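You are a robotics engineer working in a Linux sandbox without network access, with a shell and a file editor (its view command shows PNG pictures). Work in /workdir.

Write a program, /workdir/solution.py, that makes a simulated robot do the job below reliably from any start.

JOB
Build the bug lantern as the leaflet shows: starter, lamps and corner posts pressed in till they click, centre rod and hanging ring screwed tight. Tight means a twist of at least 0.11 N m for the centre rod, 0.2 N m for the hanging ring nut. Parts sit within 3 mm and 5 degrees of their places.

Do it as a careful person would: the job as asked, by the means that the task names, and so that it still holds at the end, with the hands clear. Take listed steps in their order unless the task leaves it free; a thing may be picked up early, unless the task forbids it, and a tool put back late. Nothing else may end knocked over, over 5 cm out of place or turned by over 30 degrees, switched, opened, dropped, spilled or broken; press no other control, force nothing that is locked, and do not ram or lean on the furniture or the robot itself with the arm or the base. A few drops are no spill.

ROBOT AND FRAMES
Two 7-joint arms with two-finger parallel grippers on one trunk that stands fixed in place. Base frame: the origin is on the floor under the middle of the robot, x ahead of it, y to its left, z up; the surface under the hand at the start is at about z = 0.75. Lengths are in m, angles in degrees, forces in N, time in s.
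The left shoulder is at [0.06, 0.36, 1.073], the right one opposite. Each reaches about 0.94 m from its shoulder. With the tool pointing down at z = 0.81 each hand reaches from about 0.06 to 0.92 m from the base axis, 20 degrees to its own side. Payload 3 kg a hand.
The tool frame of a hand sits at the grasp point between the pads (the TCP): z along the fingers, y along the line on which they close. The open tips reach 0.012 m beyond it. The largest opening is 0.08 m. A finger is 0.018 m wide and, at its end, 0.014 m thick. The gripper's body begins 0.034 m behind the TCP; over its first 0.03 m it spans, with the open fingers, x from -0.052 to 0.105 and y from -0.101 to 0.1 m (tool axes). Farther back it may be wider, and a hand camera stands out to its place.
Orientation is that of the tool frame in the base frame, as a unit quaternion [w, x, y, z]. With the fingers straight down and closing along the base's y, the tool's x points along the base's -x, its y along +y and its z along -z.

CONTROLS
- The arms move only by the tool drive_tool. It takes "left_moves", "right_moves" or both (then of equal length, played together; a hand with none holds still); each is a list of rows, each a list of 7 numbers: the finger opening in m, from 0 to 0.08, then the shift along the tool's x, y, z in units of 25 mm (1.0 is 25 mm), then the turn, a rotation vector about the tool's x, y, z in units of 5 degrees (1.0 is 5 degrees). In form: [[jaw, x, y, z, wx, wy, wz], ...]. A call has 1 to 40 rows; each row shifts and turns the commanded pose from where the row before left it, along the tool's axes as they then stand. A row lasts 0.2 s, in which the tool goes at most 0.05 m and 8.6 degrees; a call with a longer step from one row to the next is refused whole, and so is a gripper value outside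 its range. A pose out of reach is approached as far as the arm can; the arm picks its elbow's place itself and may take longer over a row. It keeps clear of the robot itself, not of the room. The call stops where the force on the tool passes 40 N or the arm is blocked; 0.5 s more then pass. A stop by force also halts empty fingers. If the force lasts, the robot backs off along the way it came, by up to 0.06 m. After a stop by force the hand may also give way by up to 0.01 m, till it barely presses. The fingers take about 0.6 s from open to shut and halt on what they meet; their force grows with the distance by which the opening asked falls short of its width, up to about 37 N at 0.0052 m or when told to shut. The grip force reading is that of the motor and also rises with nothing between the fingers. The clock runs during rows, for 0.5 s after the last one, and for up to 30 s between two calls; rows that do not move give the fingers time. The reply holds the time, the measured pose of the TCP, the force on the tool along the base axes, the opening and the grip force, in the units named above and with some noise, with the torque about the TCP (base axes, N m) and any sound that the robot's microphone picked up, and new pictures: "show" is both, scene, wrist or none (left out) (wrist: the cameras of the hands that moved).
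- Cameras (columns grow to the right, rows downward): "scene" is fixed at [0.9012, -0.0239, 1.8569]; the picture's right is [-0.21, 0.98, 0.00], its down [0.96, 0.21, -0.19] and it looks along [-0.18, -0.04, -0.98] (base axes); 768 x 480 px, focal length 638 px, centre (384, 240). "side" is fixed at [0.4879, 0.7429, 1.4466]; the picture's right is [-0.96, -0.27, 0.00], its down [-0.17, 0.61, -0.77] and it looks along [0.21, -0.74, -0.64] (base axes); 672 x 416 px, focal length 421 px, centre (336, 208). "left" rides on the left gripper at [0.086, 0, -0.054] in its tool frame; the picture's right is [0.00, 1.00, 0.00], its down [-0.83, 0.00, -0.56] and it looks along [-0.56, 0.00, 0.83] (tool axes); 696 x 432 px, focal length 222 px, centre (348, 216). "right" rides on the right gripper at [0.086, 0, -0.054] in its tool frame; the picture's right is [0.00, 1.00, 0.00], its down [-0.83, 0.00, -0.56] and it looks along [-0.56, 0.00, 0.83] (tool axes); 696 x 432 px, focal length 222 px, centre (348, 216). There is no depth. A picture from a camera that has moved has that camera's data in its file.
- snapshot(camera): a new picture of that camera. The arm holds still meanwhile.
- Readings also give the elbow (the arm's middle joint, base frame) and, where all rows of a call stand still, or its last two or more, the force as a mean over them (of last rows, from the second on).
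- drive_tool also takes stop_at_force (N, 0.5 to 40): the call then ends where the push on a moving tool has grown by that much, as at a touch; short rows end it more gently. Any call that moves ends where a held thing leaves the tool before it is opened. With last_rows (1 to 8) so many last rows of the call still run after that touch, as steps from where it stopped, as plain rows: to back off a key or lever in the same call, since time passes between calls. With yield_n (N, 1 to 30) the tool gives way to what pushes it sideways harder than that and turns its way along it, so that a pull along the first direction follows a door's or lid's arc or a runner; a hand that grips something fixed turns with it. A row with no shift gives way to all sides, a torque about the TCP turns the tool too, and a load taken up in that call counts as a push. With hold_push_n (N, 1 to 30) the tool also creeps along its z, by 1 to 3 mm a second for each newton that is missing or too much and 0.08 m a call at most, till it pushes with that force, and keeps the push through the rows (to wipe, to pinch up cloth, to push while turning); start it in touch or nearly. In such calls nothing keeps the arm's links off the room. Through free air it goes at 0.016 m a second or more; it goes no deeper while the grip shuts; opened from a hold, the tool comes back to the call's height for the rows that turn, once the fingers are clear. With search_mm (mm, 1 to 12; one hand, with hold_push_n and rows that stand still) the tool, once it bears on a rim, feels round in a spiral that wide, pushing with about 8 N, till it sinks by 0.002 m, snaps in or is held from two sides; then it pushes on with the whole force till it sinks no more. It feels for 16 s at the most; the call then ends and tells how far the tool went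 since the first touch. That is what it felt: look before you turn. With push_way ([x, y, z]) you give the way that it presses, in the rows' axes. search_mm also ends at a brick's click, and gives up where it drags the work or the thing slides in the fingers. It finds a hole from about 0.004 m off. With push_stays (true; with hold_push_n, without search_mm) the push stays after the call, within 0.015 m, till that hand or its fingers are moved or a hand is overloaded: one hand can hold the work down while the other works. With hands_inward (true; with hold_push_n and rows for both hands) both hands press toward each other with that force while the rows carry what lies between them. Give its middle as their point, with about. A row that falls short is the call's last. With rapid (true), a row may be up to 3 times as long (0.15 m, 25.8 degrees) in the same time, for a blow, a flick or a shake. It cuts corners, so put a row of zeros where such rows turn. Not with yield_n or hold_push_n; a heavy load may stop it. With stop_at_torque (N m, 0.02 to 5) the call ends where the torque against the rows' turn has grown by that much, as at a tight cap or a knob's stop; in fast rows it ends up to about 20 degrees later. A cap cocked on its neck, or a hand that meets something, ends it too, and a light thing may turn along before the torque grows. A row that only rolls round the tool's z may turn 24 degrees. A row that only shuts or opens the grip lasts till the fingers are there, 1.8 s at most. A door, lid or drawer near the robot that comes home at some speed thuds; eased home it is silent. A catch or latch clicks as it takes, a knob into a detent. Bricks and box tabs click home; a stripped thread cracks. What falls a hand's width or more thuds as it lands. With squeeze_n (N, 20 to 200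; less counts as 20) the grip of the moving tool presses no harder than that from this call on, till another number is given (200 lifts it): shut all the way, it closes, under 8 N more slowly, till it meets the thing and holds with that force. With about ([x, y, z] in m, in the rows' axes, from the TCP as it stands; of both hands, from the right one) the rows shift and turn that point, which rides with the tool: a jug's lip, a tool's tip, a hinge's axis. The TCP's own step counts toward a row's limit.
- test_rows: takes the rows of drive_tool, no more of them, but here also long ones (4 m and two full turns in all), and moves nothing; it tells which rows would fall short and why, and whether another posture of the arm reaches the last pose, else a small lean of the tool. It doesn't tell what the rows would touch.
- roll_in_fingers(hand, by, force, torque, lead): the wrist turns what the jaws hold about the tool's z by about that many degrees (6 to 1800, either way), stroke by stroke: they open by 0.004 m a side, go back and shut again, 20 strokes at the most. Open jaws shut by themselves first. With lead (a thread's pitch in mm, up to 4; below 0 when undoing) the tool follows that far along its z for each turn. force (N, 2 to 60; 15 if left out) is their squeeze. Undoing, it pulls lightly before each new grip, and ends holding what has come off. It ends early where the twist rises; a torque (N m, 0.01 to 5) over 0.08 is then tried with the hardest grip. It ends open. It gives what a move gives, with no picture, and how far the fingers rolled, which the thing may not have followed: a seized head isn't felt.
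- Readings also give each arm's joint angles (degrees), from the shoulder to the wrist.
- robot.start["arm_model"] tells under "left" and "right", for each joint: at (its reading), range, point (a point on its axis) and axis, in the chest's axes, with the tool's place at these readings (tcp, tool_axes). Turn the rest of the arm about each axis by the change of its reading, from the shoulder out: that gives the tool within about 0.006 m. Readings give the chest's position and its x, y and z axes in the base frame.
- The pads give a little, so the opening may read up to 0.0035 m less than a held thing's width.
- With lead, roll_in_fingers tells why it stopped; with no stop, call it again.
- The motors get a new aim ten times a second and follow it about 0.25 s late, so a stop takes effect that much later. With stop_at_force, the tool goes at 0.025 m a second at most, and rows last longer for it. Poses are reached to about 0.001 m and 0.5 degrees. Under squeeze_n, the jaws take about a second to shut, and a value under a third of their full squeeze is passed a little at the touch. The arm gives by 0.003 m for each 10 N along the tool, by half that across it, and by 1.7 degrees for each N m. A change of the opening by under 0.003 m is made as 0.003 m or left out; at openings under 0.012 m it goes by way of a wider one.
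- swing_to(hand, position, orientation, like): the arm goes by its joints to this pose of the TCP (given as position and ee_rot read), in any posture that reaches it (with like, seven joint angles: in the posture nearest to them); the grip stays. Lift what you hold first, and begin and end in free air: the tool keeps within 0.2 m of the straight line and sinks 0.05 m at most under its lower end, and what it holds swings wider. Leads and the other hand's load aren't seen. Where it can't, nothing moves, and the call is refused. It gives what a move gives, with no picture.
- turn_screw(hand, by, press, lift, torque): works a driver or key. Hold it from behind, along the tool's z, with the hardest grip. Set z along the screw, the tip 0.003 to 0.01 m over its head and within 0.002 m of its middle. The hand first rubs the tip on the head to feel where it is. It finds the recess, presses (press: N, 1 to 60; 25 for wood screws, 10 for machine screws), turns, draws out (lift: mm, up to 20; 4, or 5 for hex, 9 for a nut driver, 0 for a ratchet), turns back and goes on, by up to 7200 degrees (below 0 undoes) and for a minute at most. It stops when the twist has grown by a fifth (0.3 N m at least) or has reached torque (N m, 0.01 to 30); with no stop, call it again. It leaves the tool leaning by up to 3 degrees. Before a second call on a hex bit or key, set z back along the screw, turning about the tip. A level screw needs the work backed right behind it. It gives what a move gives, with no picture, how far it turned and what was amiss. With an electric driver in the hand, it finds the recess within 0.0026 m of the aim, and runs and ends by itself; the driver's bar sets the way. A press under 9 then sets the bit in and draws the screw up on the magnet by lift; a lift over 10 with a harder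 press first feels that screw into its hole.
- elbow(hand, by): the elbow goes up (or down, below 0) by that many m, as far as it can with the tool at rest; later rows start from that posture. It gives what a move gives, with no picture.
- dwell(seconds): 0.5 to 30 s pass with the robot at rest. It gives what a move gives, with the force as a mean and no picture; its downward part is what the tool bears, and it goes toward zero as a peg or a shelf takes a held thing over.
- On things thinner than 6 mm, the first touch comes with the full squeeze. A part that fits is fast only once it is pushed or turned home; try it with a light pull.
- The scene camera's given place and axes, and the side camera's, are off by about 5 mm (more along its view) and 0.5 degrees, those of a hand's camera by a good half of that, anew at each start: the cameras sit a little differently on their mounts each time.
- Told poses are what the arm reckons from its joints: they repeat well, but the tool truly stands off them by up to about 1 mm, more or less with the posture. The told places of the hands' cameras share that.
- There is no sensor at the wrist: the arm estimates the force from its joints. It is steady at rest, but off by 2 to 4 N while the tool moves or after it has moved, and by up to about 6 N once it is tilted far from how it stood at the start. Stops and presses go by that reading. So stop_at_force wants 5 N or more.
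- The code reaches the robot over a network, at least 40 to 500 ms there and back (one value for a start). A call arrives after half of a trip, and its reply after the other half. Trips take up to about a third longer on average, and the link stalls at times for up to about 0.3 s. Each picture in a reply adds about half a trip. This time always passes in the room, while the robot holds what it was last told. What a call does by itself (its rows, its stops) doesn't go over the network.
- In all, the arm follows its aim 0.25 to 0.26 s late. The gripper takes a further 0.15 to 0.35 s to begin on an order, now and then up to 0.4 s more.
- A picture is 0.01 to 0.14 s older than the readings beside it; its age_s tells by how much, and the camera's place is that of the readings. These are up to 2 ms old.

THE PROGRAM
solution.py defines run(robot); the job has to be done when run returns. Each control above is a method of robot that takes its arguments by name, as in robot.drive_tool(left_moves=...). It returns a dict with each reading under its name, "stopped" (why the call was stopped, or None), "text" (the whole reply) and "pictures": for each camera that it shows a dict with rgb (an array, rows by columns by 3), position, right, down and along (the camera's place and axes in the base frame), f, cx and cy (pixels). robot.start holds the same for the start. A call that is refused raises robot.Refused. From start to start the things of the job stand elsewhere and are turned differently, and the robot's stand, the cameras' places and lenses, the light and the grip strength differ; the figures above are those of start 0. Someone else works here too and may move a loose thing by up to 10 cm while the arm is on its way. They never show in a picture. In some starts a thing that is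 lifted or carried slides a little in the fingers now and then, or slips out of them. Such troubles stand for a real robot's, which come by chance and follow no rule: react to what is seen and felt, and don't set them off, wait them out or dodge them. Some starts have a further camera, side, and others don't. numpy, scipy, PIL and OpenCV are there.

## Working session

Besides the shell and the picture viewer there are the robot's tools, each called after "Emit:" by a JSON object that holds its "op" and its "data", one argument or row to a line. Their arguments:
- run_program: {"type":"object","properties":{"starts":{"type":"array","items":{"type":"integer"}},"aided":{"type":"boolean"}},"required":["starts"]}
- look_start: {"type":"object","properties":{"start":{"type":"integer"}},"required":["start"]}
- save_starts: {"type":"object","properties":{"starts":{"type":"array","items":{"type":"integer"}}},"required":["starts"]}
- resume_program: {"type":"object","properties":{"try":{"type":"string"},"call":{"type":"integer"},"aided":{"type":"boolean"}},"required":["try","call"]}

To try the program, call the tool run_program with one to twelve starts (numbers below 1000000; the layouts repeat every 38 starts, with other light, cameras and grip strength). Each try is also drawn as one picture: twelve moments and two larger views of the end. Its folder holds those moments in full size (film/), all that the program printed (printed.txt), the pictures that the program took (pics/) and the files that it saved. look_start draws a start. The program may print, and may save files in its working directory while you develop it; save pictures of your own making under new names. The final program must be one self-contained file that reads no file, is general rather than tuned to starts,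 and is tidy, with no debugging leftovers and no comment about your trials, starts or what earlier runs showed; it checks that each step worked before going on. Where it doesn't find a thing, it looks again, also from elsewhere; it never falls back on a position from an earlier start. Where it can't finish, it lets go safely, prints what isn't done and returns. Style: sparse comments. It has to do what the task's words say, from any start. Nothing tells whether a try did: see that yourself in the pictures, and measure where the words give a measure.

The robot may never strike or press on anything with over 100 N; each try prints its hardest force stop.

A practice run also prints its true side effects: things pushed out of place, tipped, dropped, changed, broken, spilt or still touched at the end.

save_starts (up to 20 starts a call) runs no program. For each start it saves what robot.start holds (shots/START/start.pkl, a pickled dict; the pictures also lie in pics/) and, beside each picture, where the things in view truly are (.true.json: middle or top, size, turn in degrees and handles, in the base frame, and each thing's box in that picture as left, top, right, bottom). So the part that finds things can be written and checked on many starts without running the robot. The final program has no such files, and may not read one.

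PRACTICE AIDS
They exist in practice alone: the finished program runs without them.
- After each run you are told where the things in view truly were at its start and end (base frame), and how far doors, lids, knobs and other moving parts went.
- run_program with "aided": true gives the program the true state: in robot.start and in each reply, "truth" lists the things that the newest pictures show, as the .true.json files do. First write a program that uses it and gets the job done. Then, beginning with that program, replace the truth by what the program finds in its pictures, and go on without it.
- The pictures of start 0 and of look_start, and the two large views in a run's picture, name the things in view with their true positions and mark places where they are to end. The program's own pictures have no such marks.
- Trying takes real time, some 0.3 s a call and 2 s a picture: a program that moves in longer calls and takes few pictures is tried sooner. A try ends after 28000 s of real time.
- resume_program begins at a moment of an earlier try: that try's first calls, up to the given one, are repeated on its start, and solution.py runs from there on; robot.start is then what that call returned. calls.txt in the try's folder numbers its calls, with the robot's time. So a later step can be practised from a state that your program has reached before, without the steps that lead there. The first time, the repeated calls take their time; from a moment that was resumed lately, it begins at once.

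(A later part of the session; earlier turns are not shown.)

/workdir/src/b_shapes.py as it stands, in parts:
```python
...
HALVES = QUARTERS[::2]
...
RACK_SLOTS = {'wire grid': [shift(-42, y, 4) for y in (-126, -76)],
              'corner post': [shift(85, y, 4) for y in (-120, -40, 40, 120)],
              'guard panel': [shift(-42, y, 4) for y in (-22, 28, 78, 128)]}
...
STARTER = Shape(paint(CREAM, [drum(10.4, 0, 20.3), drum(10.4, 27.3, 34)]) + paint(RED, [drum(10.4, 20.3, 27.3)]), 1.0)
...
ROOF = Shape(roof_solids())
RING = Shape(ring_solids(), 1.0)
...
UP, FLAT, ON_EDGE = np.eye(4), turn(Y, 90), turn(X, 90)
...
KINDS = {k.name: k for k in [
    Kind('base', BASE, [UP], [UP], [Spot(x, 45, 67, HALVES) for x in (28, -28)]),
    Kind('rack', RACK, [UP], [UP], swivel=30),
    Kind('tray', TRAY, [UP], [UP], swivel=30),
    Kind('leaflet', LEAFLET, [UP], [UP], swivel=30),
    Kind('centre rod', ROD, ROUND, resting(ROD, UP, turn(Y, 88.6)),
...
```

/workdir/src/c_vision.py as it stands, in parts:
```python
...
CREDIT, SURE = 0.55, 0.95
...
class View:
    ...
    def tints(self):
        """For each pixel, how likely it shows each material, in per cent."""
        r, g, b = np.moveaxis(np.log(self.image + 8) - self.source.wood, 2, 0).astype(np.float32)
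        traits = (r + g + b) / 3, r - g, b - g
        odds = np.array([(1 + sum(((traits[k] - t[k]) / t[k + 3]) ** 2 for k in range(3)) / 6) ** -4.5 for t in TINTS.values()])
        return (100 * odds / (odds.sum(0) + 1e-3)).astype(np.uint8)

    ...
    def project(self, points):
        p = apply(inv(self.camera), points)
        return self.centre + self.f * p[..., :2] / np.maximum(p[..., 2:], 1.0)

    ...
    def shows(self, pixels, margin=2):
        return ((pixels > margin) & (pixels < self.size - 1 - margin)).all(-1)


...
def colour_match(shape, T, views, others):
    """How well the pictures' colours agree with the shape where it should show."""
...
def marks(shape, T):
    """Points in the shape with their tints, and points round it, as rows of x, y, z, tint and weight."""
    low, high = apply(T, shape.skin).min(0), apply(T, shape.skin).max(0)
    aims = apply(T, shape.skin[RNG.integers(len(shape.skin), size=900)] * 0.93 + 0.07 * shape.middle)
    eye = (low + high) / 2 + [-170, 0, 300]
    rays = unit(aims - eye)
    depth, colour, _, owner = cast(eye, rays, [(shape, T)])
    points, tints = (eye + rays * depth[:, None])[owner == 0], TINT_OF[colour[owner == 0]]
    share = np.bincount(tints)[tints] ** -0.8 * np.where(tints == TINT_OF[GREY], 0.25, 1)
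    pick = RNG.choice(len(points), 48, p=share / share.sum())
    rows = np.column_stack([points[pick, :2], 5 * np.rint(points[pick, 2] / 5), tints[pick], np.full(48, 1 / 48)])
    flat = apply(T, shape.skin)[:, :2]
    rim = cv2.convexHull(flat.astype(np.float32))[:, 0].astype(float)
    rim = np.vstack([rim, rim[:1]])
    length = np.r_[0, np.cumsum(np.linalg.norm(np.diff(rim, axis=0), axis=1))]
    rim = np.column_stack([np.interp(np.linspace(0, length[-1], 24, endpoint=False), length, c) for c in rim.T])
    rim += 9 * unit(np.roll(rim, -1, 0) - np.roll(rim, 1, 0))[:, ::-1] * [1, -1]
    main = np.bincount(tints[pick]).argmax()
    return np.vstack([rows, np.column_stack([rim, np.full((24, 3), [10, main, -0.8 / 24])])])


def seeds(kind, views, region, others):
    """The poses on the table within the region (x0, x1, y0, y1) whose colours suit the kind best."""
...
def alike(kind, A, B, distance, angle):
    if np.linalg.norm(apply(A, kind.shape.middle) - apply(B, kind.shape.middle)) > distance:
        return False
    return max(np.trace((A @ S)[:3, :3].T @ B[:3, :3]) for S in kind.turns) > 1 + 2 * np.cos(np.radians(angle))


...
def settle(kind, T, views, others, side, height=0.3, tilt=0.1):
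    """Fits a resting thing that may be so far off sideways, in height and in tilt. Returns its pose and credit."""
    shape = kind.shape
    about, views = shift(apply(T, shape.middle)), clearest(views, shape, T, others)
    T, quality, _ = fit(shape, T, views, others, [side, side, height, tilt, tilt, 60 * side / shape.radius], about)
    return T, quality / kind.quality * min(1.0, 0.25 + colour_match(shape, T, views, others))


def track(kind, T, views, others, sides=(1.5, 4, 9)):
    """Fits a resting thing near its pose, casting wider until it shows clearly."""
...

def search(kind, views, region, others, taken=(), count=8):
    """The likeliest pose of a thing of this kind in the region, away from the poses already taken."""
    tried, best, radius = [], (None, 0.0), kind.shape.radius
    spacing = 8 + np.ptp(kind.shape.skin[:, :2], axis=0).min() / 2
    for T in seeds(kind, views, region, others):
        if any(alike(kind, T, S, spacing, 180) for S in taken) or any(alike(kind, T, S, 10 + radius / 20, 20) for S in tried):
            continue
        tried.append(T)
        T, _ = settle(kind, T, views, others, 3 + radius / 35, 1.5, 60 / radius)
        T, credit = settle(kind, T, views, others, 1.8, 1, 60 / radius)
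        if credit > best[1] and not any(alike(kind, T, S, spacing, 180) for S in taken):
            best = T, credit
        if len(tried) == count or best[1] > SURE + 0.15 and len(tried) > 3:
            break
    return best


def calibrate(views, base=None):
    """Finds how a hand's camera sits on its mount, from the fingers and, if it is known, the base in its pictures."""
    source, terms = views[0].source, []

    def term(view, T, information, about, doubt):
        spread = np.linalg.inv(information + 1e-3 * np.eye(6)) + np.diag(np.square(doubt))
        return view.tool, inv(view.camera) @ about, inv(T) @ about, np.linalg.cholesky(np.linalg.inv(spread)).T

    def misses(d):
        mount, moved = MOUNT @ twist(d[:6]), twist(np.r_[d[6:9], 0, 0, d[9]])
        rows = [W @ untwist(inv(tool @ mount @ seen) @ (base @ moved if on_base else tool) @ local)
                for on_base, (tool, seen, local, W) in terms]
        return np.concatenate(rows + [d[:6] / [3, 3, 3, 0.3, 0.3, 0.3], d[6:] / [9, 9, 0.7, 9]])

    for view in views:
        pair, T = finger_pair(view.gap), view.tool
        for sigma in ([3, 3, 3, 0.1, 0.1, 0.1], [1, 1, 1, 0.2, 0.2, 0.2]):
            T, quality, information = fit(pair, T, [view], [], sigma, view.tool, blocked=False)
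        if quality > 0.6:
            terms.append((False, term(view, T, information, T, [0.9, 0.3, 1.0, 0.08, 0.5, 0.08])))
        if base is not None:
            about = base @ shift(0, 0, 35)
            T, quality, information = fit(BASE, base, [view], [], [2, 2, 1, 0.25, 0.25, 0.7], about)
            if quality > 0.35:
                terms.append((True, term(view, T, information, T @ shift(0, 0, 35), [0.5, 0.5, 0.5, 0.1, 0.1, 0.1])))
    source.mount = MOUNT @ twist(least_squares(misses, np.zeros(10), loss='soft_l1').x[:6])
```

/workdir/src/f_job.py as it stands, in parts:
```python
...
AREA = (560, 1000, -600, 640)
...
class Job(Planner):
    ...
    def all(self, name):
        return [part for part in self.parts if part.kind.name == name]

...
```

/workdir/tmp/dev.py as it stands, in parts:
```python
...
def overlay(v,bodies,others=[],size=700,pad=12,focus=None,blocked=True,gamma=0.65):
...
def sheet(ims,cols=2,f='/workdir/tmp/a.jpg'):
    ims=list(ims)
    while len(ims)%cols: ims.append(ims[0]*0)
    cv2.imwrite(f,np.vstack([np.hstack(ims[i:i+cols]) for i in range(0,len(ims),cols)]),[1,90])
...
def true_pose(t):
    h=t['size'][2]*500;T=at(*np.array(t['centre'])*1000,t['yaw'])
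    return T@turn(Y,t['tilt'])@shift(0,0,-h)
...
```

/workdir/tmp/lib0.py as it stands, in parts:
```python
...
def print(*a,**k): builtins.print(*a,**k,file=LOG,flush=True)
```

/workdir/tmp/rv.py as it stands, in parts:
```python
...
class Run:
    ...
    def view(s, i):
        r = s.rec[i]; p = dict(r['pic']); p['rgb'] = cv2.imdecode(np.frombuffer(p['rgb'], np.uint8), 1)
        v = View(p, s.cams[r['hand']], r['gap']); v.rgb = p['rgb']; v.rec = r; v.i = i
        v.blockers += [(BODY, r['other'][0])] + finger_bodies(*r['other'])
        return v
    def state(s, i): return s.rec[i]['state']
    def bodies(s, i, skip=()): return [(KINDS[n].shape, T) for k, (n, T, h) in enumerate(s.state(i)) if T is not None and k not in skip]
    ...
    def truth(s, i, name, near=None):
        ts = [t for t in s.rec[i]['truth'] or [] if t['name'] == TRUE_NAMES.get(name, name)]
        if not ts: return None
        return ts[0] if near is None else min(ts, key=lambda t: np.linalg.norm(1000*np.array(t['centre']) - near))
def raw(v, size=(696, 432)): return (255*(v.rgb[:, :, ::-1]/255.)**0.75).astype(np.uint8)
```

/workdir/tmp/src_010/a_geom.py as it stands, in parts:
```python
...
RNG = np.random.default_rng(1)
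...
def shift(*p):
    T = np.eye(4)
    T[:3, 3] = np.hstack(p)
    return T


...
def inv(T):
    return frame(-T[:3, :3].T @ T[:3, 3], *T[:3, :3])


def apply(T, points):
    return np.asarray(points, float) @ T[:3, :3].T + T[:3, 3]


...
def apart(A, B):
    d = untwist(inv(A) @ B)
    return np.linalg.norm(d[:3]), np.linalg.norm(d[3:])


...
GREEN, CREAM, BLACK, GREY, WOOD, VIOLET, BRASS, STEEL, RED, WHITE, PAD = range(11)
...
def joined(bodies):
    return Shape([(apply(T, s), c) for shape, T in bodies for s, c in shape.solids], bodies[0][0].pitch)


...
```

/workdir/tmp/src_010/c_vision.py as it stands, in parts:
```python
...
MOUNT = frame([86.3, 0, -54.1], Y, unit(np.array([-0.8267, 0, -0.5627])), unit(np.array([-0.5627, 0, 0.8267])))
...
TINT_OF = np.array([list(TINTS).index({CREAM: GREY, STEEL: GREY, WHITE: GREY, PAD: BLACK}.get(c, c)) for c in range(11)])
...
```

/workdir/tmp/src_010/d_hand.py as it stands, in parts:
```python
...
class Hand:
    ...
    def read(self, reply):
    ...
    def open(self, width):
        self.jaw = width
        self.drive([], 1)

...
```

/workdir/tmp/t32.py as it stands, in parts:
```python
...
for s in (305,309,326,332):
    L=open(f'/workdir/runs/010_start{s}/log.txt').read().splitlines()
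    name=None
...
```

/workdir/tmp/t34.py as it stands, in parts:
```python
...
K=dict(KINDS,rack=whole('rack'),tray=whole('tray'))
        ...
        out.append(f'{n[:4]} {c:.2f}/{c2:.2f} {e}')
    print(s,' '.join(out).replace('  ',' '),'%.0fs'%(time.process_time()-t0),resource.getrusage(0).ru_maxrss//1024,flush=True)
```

View /workdir/tmp/a.jpg

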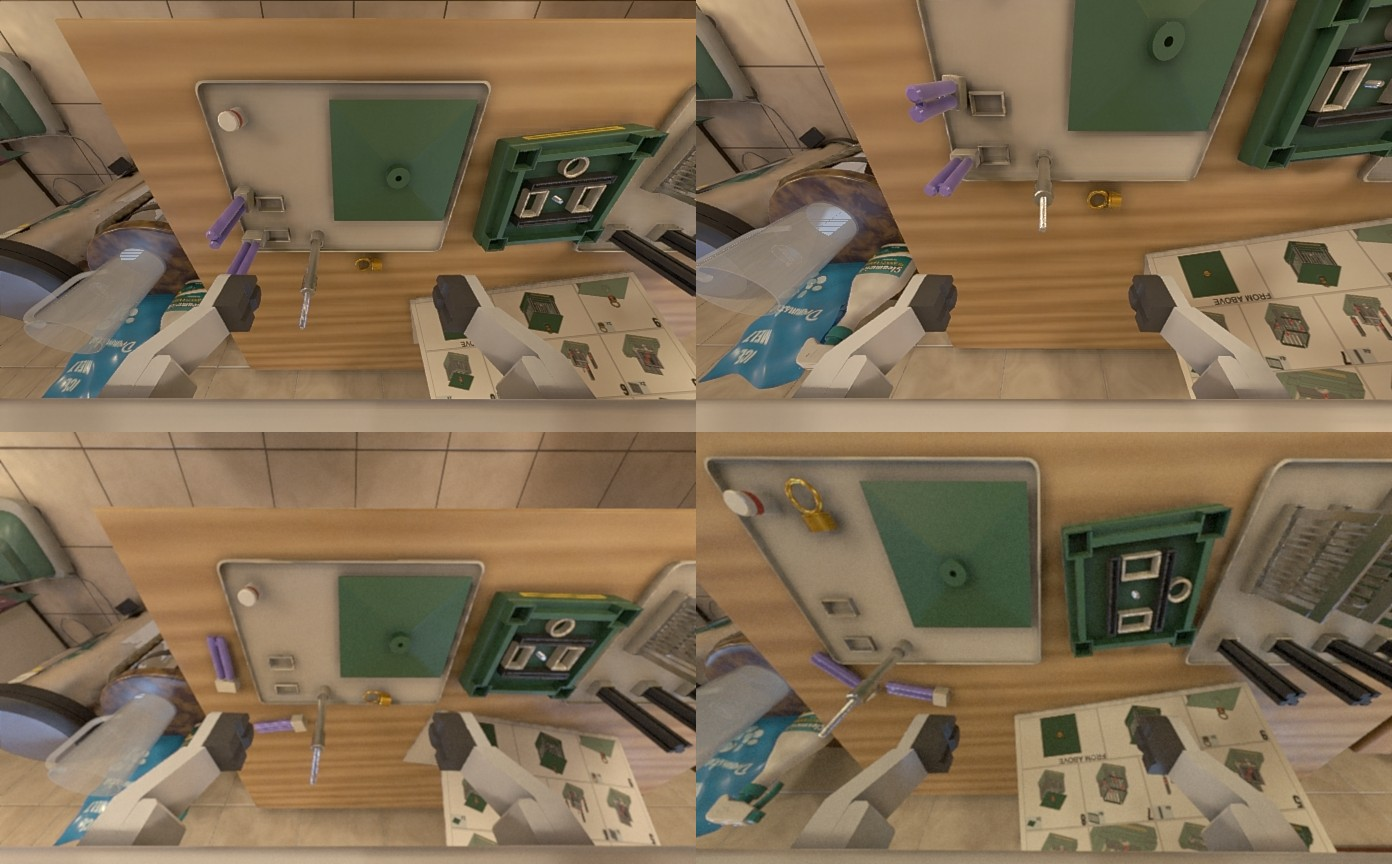

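```bash
cd /workdir; cat > tmp/t35.py <<'E'
exec(open('/workdir/tmp/rv.py').read())
def prep(s):
    R=Run(f'010_start{s}');V=[R.view(i) for i in range(6)]
    for c in R.cams.values(): c.mount=MOUNT
    for c in R.cams.values(): calibrate([v for v in V if v.source is c][:1])
    T,c=search(KINDS['base'],V,(600,800,-100,200),[])
    T,c=max((settle(KINDS['base'],T@S,V,[],1) for S in HALVES),key=lambda f:f[1])
    for cam in R.cams.values(): calibrate([v for v in V if v.source is cam],T)
    return R,V
def crop(v,p,r=30):
    x,y=np.rint(v.project(np.array(p,float))).astype(int);f=lambda im:cv2.resize(im[max(0,y-r):y+r,max(0,x-r):x+r],(340,340),interpolation=cv2.INTER_CUBIC)
    t=v.tints.astype(float)*2.55;m=np.dstack([t[TINT_OF[GREY]],t[TINT_OF[BRASS]],t[TINT_OF[RED]]]).astype(np.uint8)
    return [f(raw(v)),f(m)]
R,V=prep(340);k=KINDS['hanging ring']
T,c=search(k,V,(820,900,-280,-200),[]);print(c,T[:3,3],T[2,:3],colour_match(RING,T,V[3:],[]))
S=seeds(k,V,AREA,[]);print([tuple(T[:2,3].round().astype(int)) for T in S[:400:20]],len(S))
ims=crop(V[4],apply(T,RING.middle))+[overlay(V[4],[(RING,T)],size=340)]+crop(V[3],apply(T,RING.middle))[:1]
R,V=prep(308);k=KINDS['starter'];p=1000*np.array(R.truth(3,'starter')['centre']);T=shift(p-STARTER.middle)
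print(settle(k,T,V,[],2)[1],colour_match(STARTER,T,V[3:],[]),[v.shows(v.project(p)) for v in V])
ims+=crop(V[3],p,20)+crop(V[5],p,25)
R,V=prep(318);k=KINDS['roof'];t=R.truth(3,'roof');T=true_pose(t);print(t,[R.truth(i,'roof') and R.truth(i,'roof')['centre'] for i in range(6)])
P,c=settle(k,T,V,[],1.5);print(c,P[:3,3]-T[:3,3]);P,c=search(k,V,AREA,[]);print(c,P[:3,3]-T[:3,3],P[2,:3])
ims+=[overlay(V[i],[(ROOF,P)],size=340) for i in (2,3,4,5)]
sheet(ims,4)
E
OMP_NUM_THREADS=1 python3 tmp/t35.py
```

```text
0.8982044414727116 [ 866.95 -218.17  760.  ] [-1.    0.02  0.01] 0.945523178807947
[(np.int64(858), np.int64(-216)), (np.int64(564), np.int64(587)), (np.int64(600), np.int64(590)), (np.int64(866), np.int64(-213)), (np.int64(664), np.int64(571)), (np.int64(597), np.int64(565)), (np.int64(862), np.int64(-225)), (np.int64(602), np.int64(582)), (np.int64(590), np.int64(582)), (np.int64(620), np.int64(582)), (np.int64(658), np.int64(601)), (np.int64(710), np.int64(575)), (np.int64(862), np.int64(-225)), (np.int64(636), np.int64(571)), (np.int64(616), np.int64(566)), (np.int64(695), np.int64(583)), (np.int64(600), np.int64(569)), (np.int64(622), np.int64(565)), (np.int64(665), np.int64(588)), (np.int64(602), np.int64(582))] 397
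0.8427224430158899 0.7441745977210834 [np.False_, np.False_, np.False_, np.True_, np.True_, np.True_]
{'name': 'lantern roof', 'centre': [0.685, -0.112, 0.772], 'size': [0.168, 0.168, 0.036], 'yaw': 0.0, 'tilt': 0, 'foot_top_z': [0.754, 0.79]} [[0.685, -0.112, 0.772], [0.685, -0.112, 0.772], [0.685, -0.112, 0.772], [0.685, -0.112, 0.772], [0.685, -0.112, 0.772], [0.685, -0.112, 0.772]]
0.9658123264259835 [-0.83 -1.7   0.24]
1.0736805931480895 [-1.16 -1.37  2.25] [-0.01 -0.02  1.  ]
```

View /workdir/tmp/a.jpg

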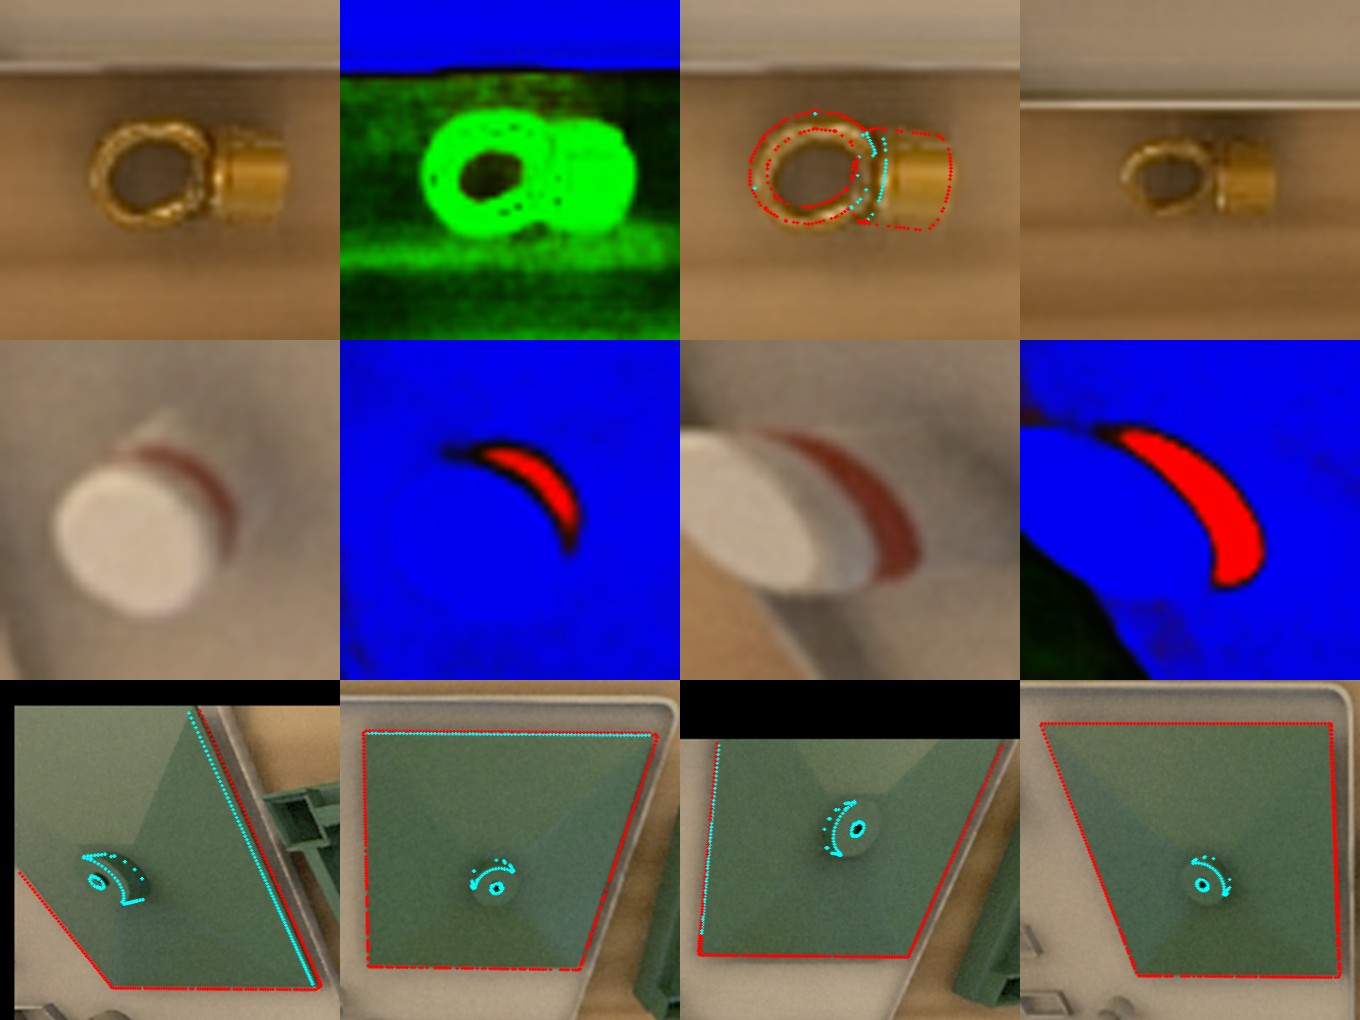

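```bash
cd /workdir; python3 - <<'E'
f='src/c_vision.py';s=open(f).read()
a=s.index("def search(");b=s.index("def calibrate(")
s=s[:a]+'''def search(kind, views, region, others, taken=()):
    """The likeliest pose of a thing of this kind in the region, away from the poses already taken."""
    tried, best, radius = [], (None, 0.0), kind.shape.radius
    spacing = 8 + np.ptp(kind.shape.skin[:, :2], axis=0).min() / 2
    for T in seeds(kind, views, region, others):
        nearby = [S for S in tried if alike(kind, T, S, radius, 180)]
        if (len(nearby) > 5 or any(alike(kind, T, S, 8 + radius / 20, 20) for S in nearby)
                or any(alike(kind, T, S, spacing, 180) for S in taken)):
            continue
        tried.append(T)
        T, _ = settle(kind, T, views, others, 3 + radius / 35, 1.5, 60 / radius)
        T, credit = settle(kind, T, views, others, 1.8, 1, 60 / radius)
        if credit > best[1] and not any(alike(kind, T, S, spacing, 180) for S in taken):
            best = T, credit
        if len(tried) >= (4 if best[1] > SURE + 0.15 else 8 if best[1] > SURE - 0.15 else 20):
            break
    return best


'''+s[b:]
s=s.replace("-0.8 / 24","-0.9 / 24")
open(f,'w').write(s)
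s=open('tmp/t34.py').read()
s=s.replace("    print(s,' '.join(out)","""    out=[]
    for n,k in (('roof',1),('starter',7),('hanging ring',8)):
        res=[]
        for rep in range(4):
            T,c=search(K[n],V,AREA,B[:k]);T,c=track(K[n],T,V,B[:k]);p=apply(T,KINDS[n].shape.middle)
            e=min(np.linalg.norm((p-q)[:2]) for q in true[n] or [apply(B[k][1],RING.middle)])
            res.append('%.2f/%.0f'%(c,e))
        out.append(n[:4]+' '+' '.join(res))
    print(s,' '.join(out)""")
open('tmp/t36.py','w').write(s)
E
export OMP_NUM_THREADS=1; python3 tmp/t36.py 304 307 308 311 317 318 > tmp/o1.txt 2>&1 & python3 tmp/t36.py 333 340 305 309 326 332 > tmp/o2.txt 2>&1; wait; cat tmp/o1.txt tmp/o2.txt
```

```text
Still running in the background as job /tmp/bash_jobs.1000/2dbcae942336 (pid 6000).
```

```bash
cd /workdir; cat tmp/o1.txt tmp/o2.txt; cat > tmp/t37.py <<'E'
exec(open('/workdir/tmp/rv.py').read())
import re
# credits: true vs displaced for confirm views; present vs absent for seats
for s in sys.argv[1:]:
    R=Run(f'010_start{s}');L=open(f'/workdir/runs/010_start{s}/log.txt').read().splitlines();last=-1;ev=[];pend=None
    for l in L:
        m=re.search(r'  view (\d+) (\w+)',l)
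        if m:
            last=int(m[1])
            if pend: ev.append(('pick',pend,last));pend=None
        if 'PICK' in l: pend=re.search(r'PICK (.*?) (left|right)',l)[1]
        if 'DONE' in l: ev.append(('done',re.search(r'DONE (.*?) q',l)[1],last))
    seen={}
    for what,name,i in ev:
        seen[what,name]=seen.get((what,name),0)+1
        if seen[what,name]>4: continue
        st=R.state(i);v=R.view(i);k=KINDS[name]
        idx=[j for j,(n,T,h) in enumerate(st) if n==name and T is not None]
        if what=='pick':
            j=min(idx,key=lambda j:np.linalg.norm(apply(st[j][1],k.shape.middle)[:2]-v.tool[:2,3]));T=st[j][1];h=st[j][2]
            if h=='base': continue
            if h:
                hj=1 if h=='rack' else 2;H=st[hj][1];cont=[q for q in range(len(st)) if st[q][2]==h]
                K=replace(KINDS[h],shape=joined([(KINDS[h].shape,UP)]+[(KINDS[st[q][0]].shape,inv(H)@st[q][1]) for q in cont]));O=R.bodies(i,cont+[hj])
                H2,c=track(K,H,[v],O);O2=[(KINDS[st[q][0]].shape,H2@inv(H)@st[q][1]) for q in cont+[hj] if q!=j];P=H2@inv(H)@T
                pres=settle(k,P,[v],O+O2,1)[1]
                empt=[H2@S for S in RACK_SLOTS.get(name,[]) if all(np.linalg.norm((H@S-st[q][1])[:3,3])>5 for q in cont)]
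                extra='present %.2f absent %s'%(pres,' '.join('%.2f'%settle(k,E,[v],O+O2+[(k.shape,P)],1)[1] for E in empt))
            else: K,O,H=k,R.bodies(i,[j]),T;H2,c=track(K,H,[v],O);extra=''
            f=[]
            for d in (12,25,50,90):
                a=RNG.uniform(0,6.3);P,c2=track(K,shift(d*np.cos(a),d*np.sin(a),0)@H2,[v],O);f.append('%.2f%s'%(c2,'*' if apart(P,H2)[0]<3 else ' '))
            print(s,'pick',name[:8].ljust(8),'%.2f |'%c,' '.join(f),extra,flush=True)
        else:
            js=[j for j in idx if st[j][2]=='base'];done=seen.setdefault(('js',name),[]);new=[j for j in js if j not in done]
            if not new: continue
            j=new[0];done.append(j);T=st[j][1];V=[v]+([R.view(i-1)] if R.rec[i-1]['hand']!=R.rec[i]['hand'] and R.rec[i]['t']-R.rec[i-1]['t']<2 else [])
            empt=[st[0][1]@S for S in k.seats if all(np.linalg.norm((st[0][1]@S-st[q][1])[:3,3])>12 for q in js)][:2]
            print(s,'DONE',name[:8].ljust(8),'present',' '.join('%.2f'%settle(k,T,[w],R.bodies(i,[j]),1.5,1.5,1)[1] for w in V),'absent',' '.join('%.2f'%settle(k,E,[w],R.bodies(i),1.5,1.5,1)[1] for E in empt for w in V),flush=True)
E
export OMP_NUM_THREADS=1; timeout 560 python3 tmp/t37.py 305 326 > tmp/o1.txt 2>&1 & timeout 560 python3 tmp/t37.py 332 > tmp/o2.txt 2>&1; wait; sort -s -k2,3 tmp/o1.txt tmp/o2.txt
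```

```text
304 roof 1.12/2 1.09/2 1.11/2 1.07/2 star 0.67/558 0.76/556 1.37/1 0.69/658 hang 0.95/0 0.94/1 0.95/0 0.96/1 110s 207
307 roof 1.13/1 1.12/1 1.17/1 1.16/1 star 1.30/2 1.29/2 1.30/2 1.30/2 hang 1.22/0 1.22/0 1.18/0 1.19/0 94s 219
308 roof 1.09/2 1.13/2 1.10/2 1.11/2 star 1.14/2 0.69/721 1.13/2 1.14/2 hang 0.63/3 1.01/0 0.66/3 0.54/30 110s 233
311 roof 1.23/2 1.23/2 1.21/2 1.22/2 star 1.41/1 1.42/2 1.41/1 1.40/2 hang 1.26/0 1.26/0 1.27/0 1.26/0 87s 233
317 roof 1.12/0 1.15/0 1.11/0 1.14/0 star 1.27/1 0.51/689 1.26/1 1.28/1 hang 1.09/0 1.08/0 1.09/0 1.08/0 101s 236
318 roof 1.05/8 1.03/8 1.10/2 1.02/8 star 1.21/2 1.20/2 1.17/2 1.17/2 hang 1.13/0 1.11/0 1.13/0 1.14/0 89s 236
333 roof 1.17/3 1.10/3 1.12/3 1.12/3 star 1.37/3 1.35/3 1.34/3 1.35/3 hang 1.14/0 1.15/0 1.15/0 1.13/0 93s 210
340 roof 1.08/2 1.09/2 1.17/2 1.20/2 star 1.36/2 1.36/2 1.37/2 1.39/2 hang 0.90/0 0.90/1 0.93/1 0.89/1 99s 233
305 roof 1.38/3 1.35/3 1.31/2 1.39/3 star 1.32/2 1.31/2 1.31/2 1.30/2 hang 1.11/0 1.13/0 1.13/0 1.14/0 88s 241
309 roof 1.01/11 1.17/1 1.05/11 1.16/1 star 1.28/2 1.30/2 1.27/2 1.30/2 hang 1.15/0 1.15/0 1.15/0 1.14/0 85s 335
326 roof 1.06/1 1.09/1 1.11/1 0.97/9 star 1.28/1 1.26/1 1.27/1 1.27/1 hang 1.12/0 1.10/0 1.11/0 1.13/0 84s 335
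332 roof 1.17/2 1.17/2 1.15/2 1.13/2 star 1.39/1 1.42/1 1.42/1 1.39/1 hang 1.26/0 1.28/0 1.27/0 1.28/0 85s 335
305 DONE centre r present 1.03 1.07 absent 
326 DONE centre r present 0.98 0.61 absent 
332 DONE centre r present 1.02 0.75 absent 
305 DONE corner p present 1.40 1.31 absent 0.09 0.08 0.30 0.00
305 DONE corner p present 1.33 1.36 absent 0.26 0.00 0.32 0.00
305 DONE corner p present 1.26 1.11 absent 0.34 0.11
305 DONE corner p present 1.32 1.04 absent 
326 DONE corner p present 1.44 0.92 absent 0.28 0.08 0.35 0.12
326 DONE corner p present 1.34 1.01 absent 0.30 0.18 0.43 0.45
326 DONE corner p present 1.33 0.93 absent 0.49 0.06
326 DONE corner p present 1.27 1.09 absent 
332 DONE corner p present 1.26 1.03 absent 0.40 0.17 0.14 0.20
332 DONE corner p present 1.13 1.45 absent 0.21 0.09 0.28 0.00
332 DONE corner p present 1.29 0.88 absent 0.30 0.22
332 DONE corner p present 1.33 0.89 absent 
305 DONE guard pa present 1.30 1.21 absent 0.27 0.59 0.10 0.10
305 DONE guard pa present 0.56 1.25 absent 0.29 0.64 0.22 0.23
305 DONE guard pa present 1.08 1.37 absent 0.20 0.29
305 DONE guard pa present 0.91 1.19 absent 
326 DONE guard pa present 0.54 1.47 absent 0.10 0.09 0.16 0.17
326 DONE guard pa present 0.61 1.36 absent 0.20 0.25 0.18 0.46
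326 DONE guard pa present 0.69 1.40 absent 0.21 0.21
326 DONE guard pa present 0.83 1.40 absent 
332 DONE guard pa present 1.12 1.48 absent 0.14 0.63 0.10 0.09
332 DONE guard pa present 0.83 1.37 absent 0.14 0.63 0.30 0.09
332 DONE guard pa present 1.34 1.37 absent 0.38 0.06
332 DONE guard pa present 1.16 1.39 absent 
305 DONE hanging  present 0.20 0.23 absent 
326 DONE hanging  present 0.15 0.11 absent 
332 DONE hanging  present 0.14 0.09 absent 
305 DONE lamp     present 1.09 1.17 absent 0.27 0.00
305 DONE lamp     present 1.30 1.21 absent 
326 DONE lamp     present 1.39 1.31 absent 0.13 0.11
326 DONE lamp     present 1.13 1.18 absent 
332 DONE lamp     present 1.34 1.40 absent 0.11 0.11
332 DONE lamp     present 1.16 1.19 absent 
305 DONE roof     present 1.15 0.75 absent 
326 DONE roof     present 1.21 1.24 absent 
332 DONE roof     present 1.33 0.86 absent 
305 DONE starter  present 1.45 1.44 absent 
326 DONE starter  present 1.40 1.34 absent 
332 DONE starter  present 1.47 1.49 absent 
305 DONE wire gri present 0.70 1.12 absent 0.63 0.40
305 DONE wire gri present 0.72 0.78 absent 
326 DONE wire gri present 0.51 1.44 absent 0.57 0.29
326 DONE wire gri present 0.47 1.43 absent 
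332 DONE wire gri present 0.42 0.53 absent 0.42 0.39
332 DONE wire gri present 0.83 1.24 absent 
305 pick base     0.23 | 0.27  0.13  0.14  0.07  
326 pick base     0.91 | 0.93* 0.15  0.36  0.17  
332 pick base     1.01 | 1.04* 0.56  0.20  0.20  
305 pick centre r 0.98 | 0.99* 0.98* 0.36  0.15  present 1.22 absent 
326 pick centre r 0.95 | 0.98* 0.98* 0.28  0.24  present 1.30 absent 
332 pick centre r 1.07 | 1.10* 0.77  0.25  0.55  present 1.25 absent 
305 pick corner p 1.05 | 1.05* 0.32  0.21  0.20  present 1.38 absent 
305 pick corner p 1.06 | 1.07* 0.39  0.16  0.14  present 1.31 absent 0.08
305 pick corner p 1.09 | 1.11* 0.46  0.21  0.25  present 1.35 absent 0.10 0.09
305 pick corner p 0.98 | 1.00* 0.44  0.27  0.19  present 1.33 absent 0.06 0.08 0.07
326 pick corner p 1.09 | 1.11* 1.08* 0.38  0.24  present 1.40 absent 
326 pick corner p 1.14 | 1.15* 0.51  0.33  0.11  present 1.24 absent 0.17
326 pick corner p 1.10 | 1.12* 0.70  0.35  0.25  present 1.19 absent 0.15 0.07
326 pick corner p 1.18 | 1.19* 1.17* 0.60  0.27  present 1.33 absent 0.10 0.07 0.08
332 pick corner p 1.23 | 1.21* 1.22* 0.45  0.14  present 1.36 absent 
332 pick corner p 1.11 | 1.09* 0.55  0.40  0.22  present 1.42 absent 0.18
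332 pick corner p 1.18 | 1.19* 1.22* 0.55  0.49  present 1.29 absent 0.06 0.09
332 pick corner p 1.13 | 1.17* 0.67  0.47  0.18  present 1.31 absent 0.17 0.17 0.08
305 pick guard pa 1.09 | 0.75  0.74  0.43  0.57  present 0.88 absent 
305 pick guard pa 1.10 | 1.13* 0.70  0.47  0.12  present 1.16 absent 0.06
305 pick guard pa 0.98 | 0.96* 0.47  0.28  0.17  present 1.18 absent 0.04 0.10
305 pick guard pa 0.83 | 0.91* 0.87  0.32  0.27  present 0.83 absent 0.08 0.07 0.06
326 pick guard pa 1.20 | 1.21* 0.88  0.47  0.31  present 1.07 absent 
326 pick guard pa 1.09 | 1.15* 0.77  0.80  0.35  present 1.09 absent 0.06
326 pick guard pa 0.95 | 0.99* 0.40  0.43  0.28  present 1.28 absent 0.07 0.07
326 pick guard pa 0.95 | 0.98* 0.71  0.49  0.23  present 1.17 absent 0.12 0.09 0.06
332 pick guard pa 1.20 | 1.20* 0.89  0.77  0.23  present 1.18 absent 
332 pick guard pa 1.13 | 1.10* 0.74  0.57  0.27  present 1.09 absent 0.10
332 pick guard pa 1.06 | 1.10* 0.78  0.44  0.24  present 0.99 absent 0.10 0.12
332 pick guard pa 1.02 | 1.03* 0.74  0.40  0.37  present 0.95 absent 0.07 0.08 0.11
305 pick hanging  1.04 | 1.04* 0.34  0.05  0.05  
305 pick hanging  1.05 | 1.06* 0.16  0.00  0.06  
305 pick hanging  0.99 | 1.01* 0.04  0.00  0.00  
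326 pick hanging  1.00 | 0.97* 0.07  0.00  0.00  
332 pick hanging  0.80 | 0.83  0.10  0.11  0.07  
332 pick hanging  0.65 | 0.64* 0.07  0.06  0.00  
332 pick hanging  1.03 | 1.04* 0.12  0.00  0.00  
305 pick lamp     1.26 | 1.26* 0.47  0.07  0.00  
305 pick lamp     0.70 | 0.72* 0.40  0.11  0.05  
305 pick lamp     1.06 | 1.08* 0.47  0.06  0.00  
305 pick lamp     0.08 | 0.06  0.10  0.06  0.00  
326 pick lamp     1.00 | 0.98  0.81* 0.06  0.00  
326 pick lamp     1.00 | 1.18* 0.21  0.04  0.00  
326 pick lamp     0.81 | 0.80* 0.48  0.05  0.08  
326 pick lamp     0.91 | 0.90* 0.28  0.05  0.04  
332 pick lamp     1.38 | 0.43  0.20  0.00  0.15  
332 pick lamp     1.38 | 1.37* 0.42  0.00  0.00  
332 pick lamp     1.16 | 1.16* 0.39  0.24  0.05  
332 pick lamp     1.12 | 1.00  0.70  0.22  0.00  
305 pick roof     1.44 | 1.45* 1.45* 0.80  0.31  
326 pick roof     1.34 | 1.35* 1.00  0.51  0.36  
332 pick roof     1.43 | 1.43* 0.75  0.79  0.29  
332 pick roof     0.72 | 1.19  0.81  0.41  0.18  
305 pick starter  1.30 | 1.34* 0.26  0.06  0.12  
326 pick starter  1.34 | 1.37* 0.34  0.05  0.12  
332 pick starter  1.38 | 1.46* 0.24  0.15  0.15  
305 pick wire gri 1.10 | 0.84  0.55  0.47  0.35  present 1.25 absent 
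305 pick wire gri 1.23 | 1.22* 0.77  0.73  0.23  present 1.12 absent 0.49
326 pick wire gri 1.11 | 0.81  0.46  0.28  0.29  present 1.22 absent 
326 pick wire gri 1.18 | 1.18* 0.55  0.25  0.21  present 1.20 absent 0.50
332 pick wire gri 1.28 | 1.29* 1.26* 0.78  0.24  present 1.27 absent 
332 pick wire gri 1.23 | 1.19* 0.63  0.52  0.44  present 1.39 absent 0.62
```

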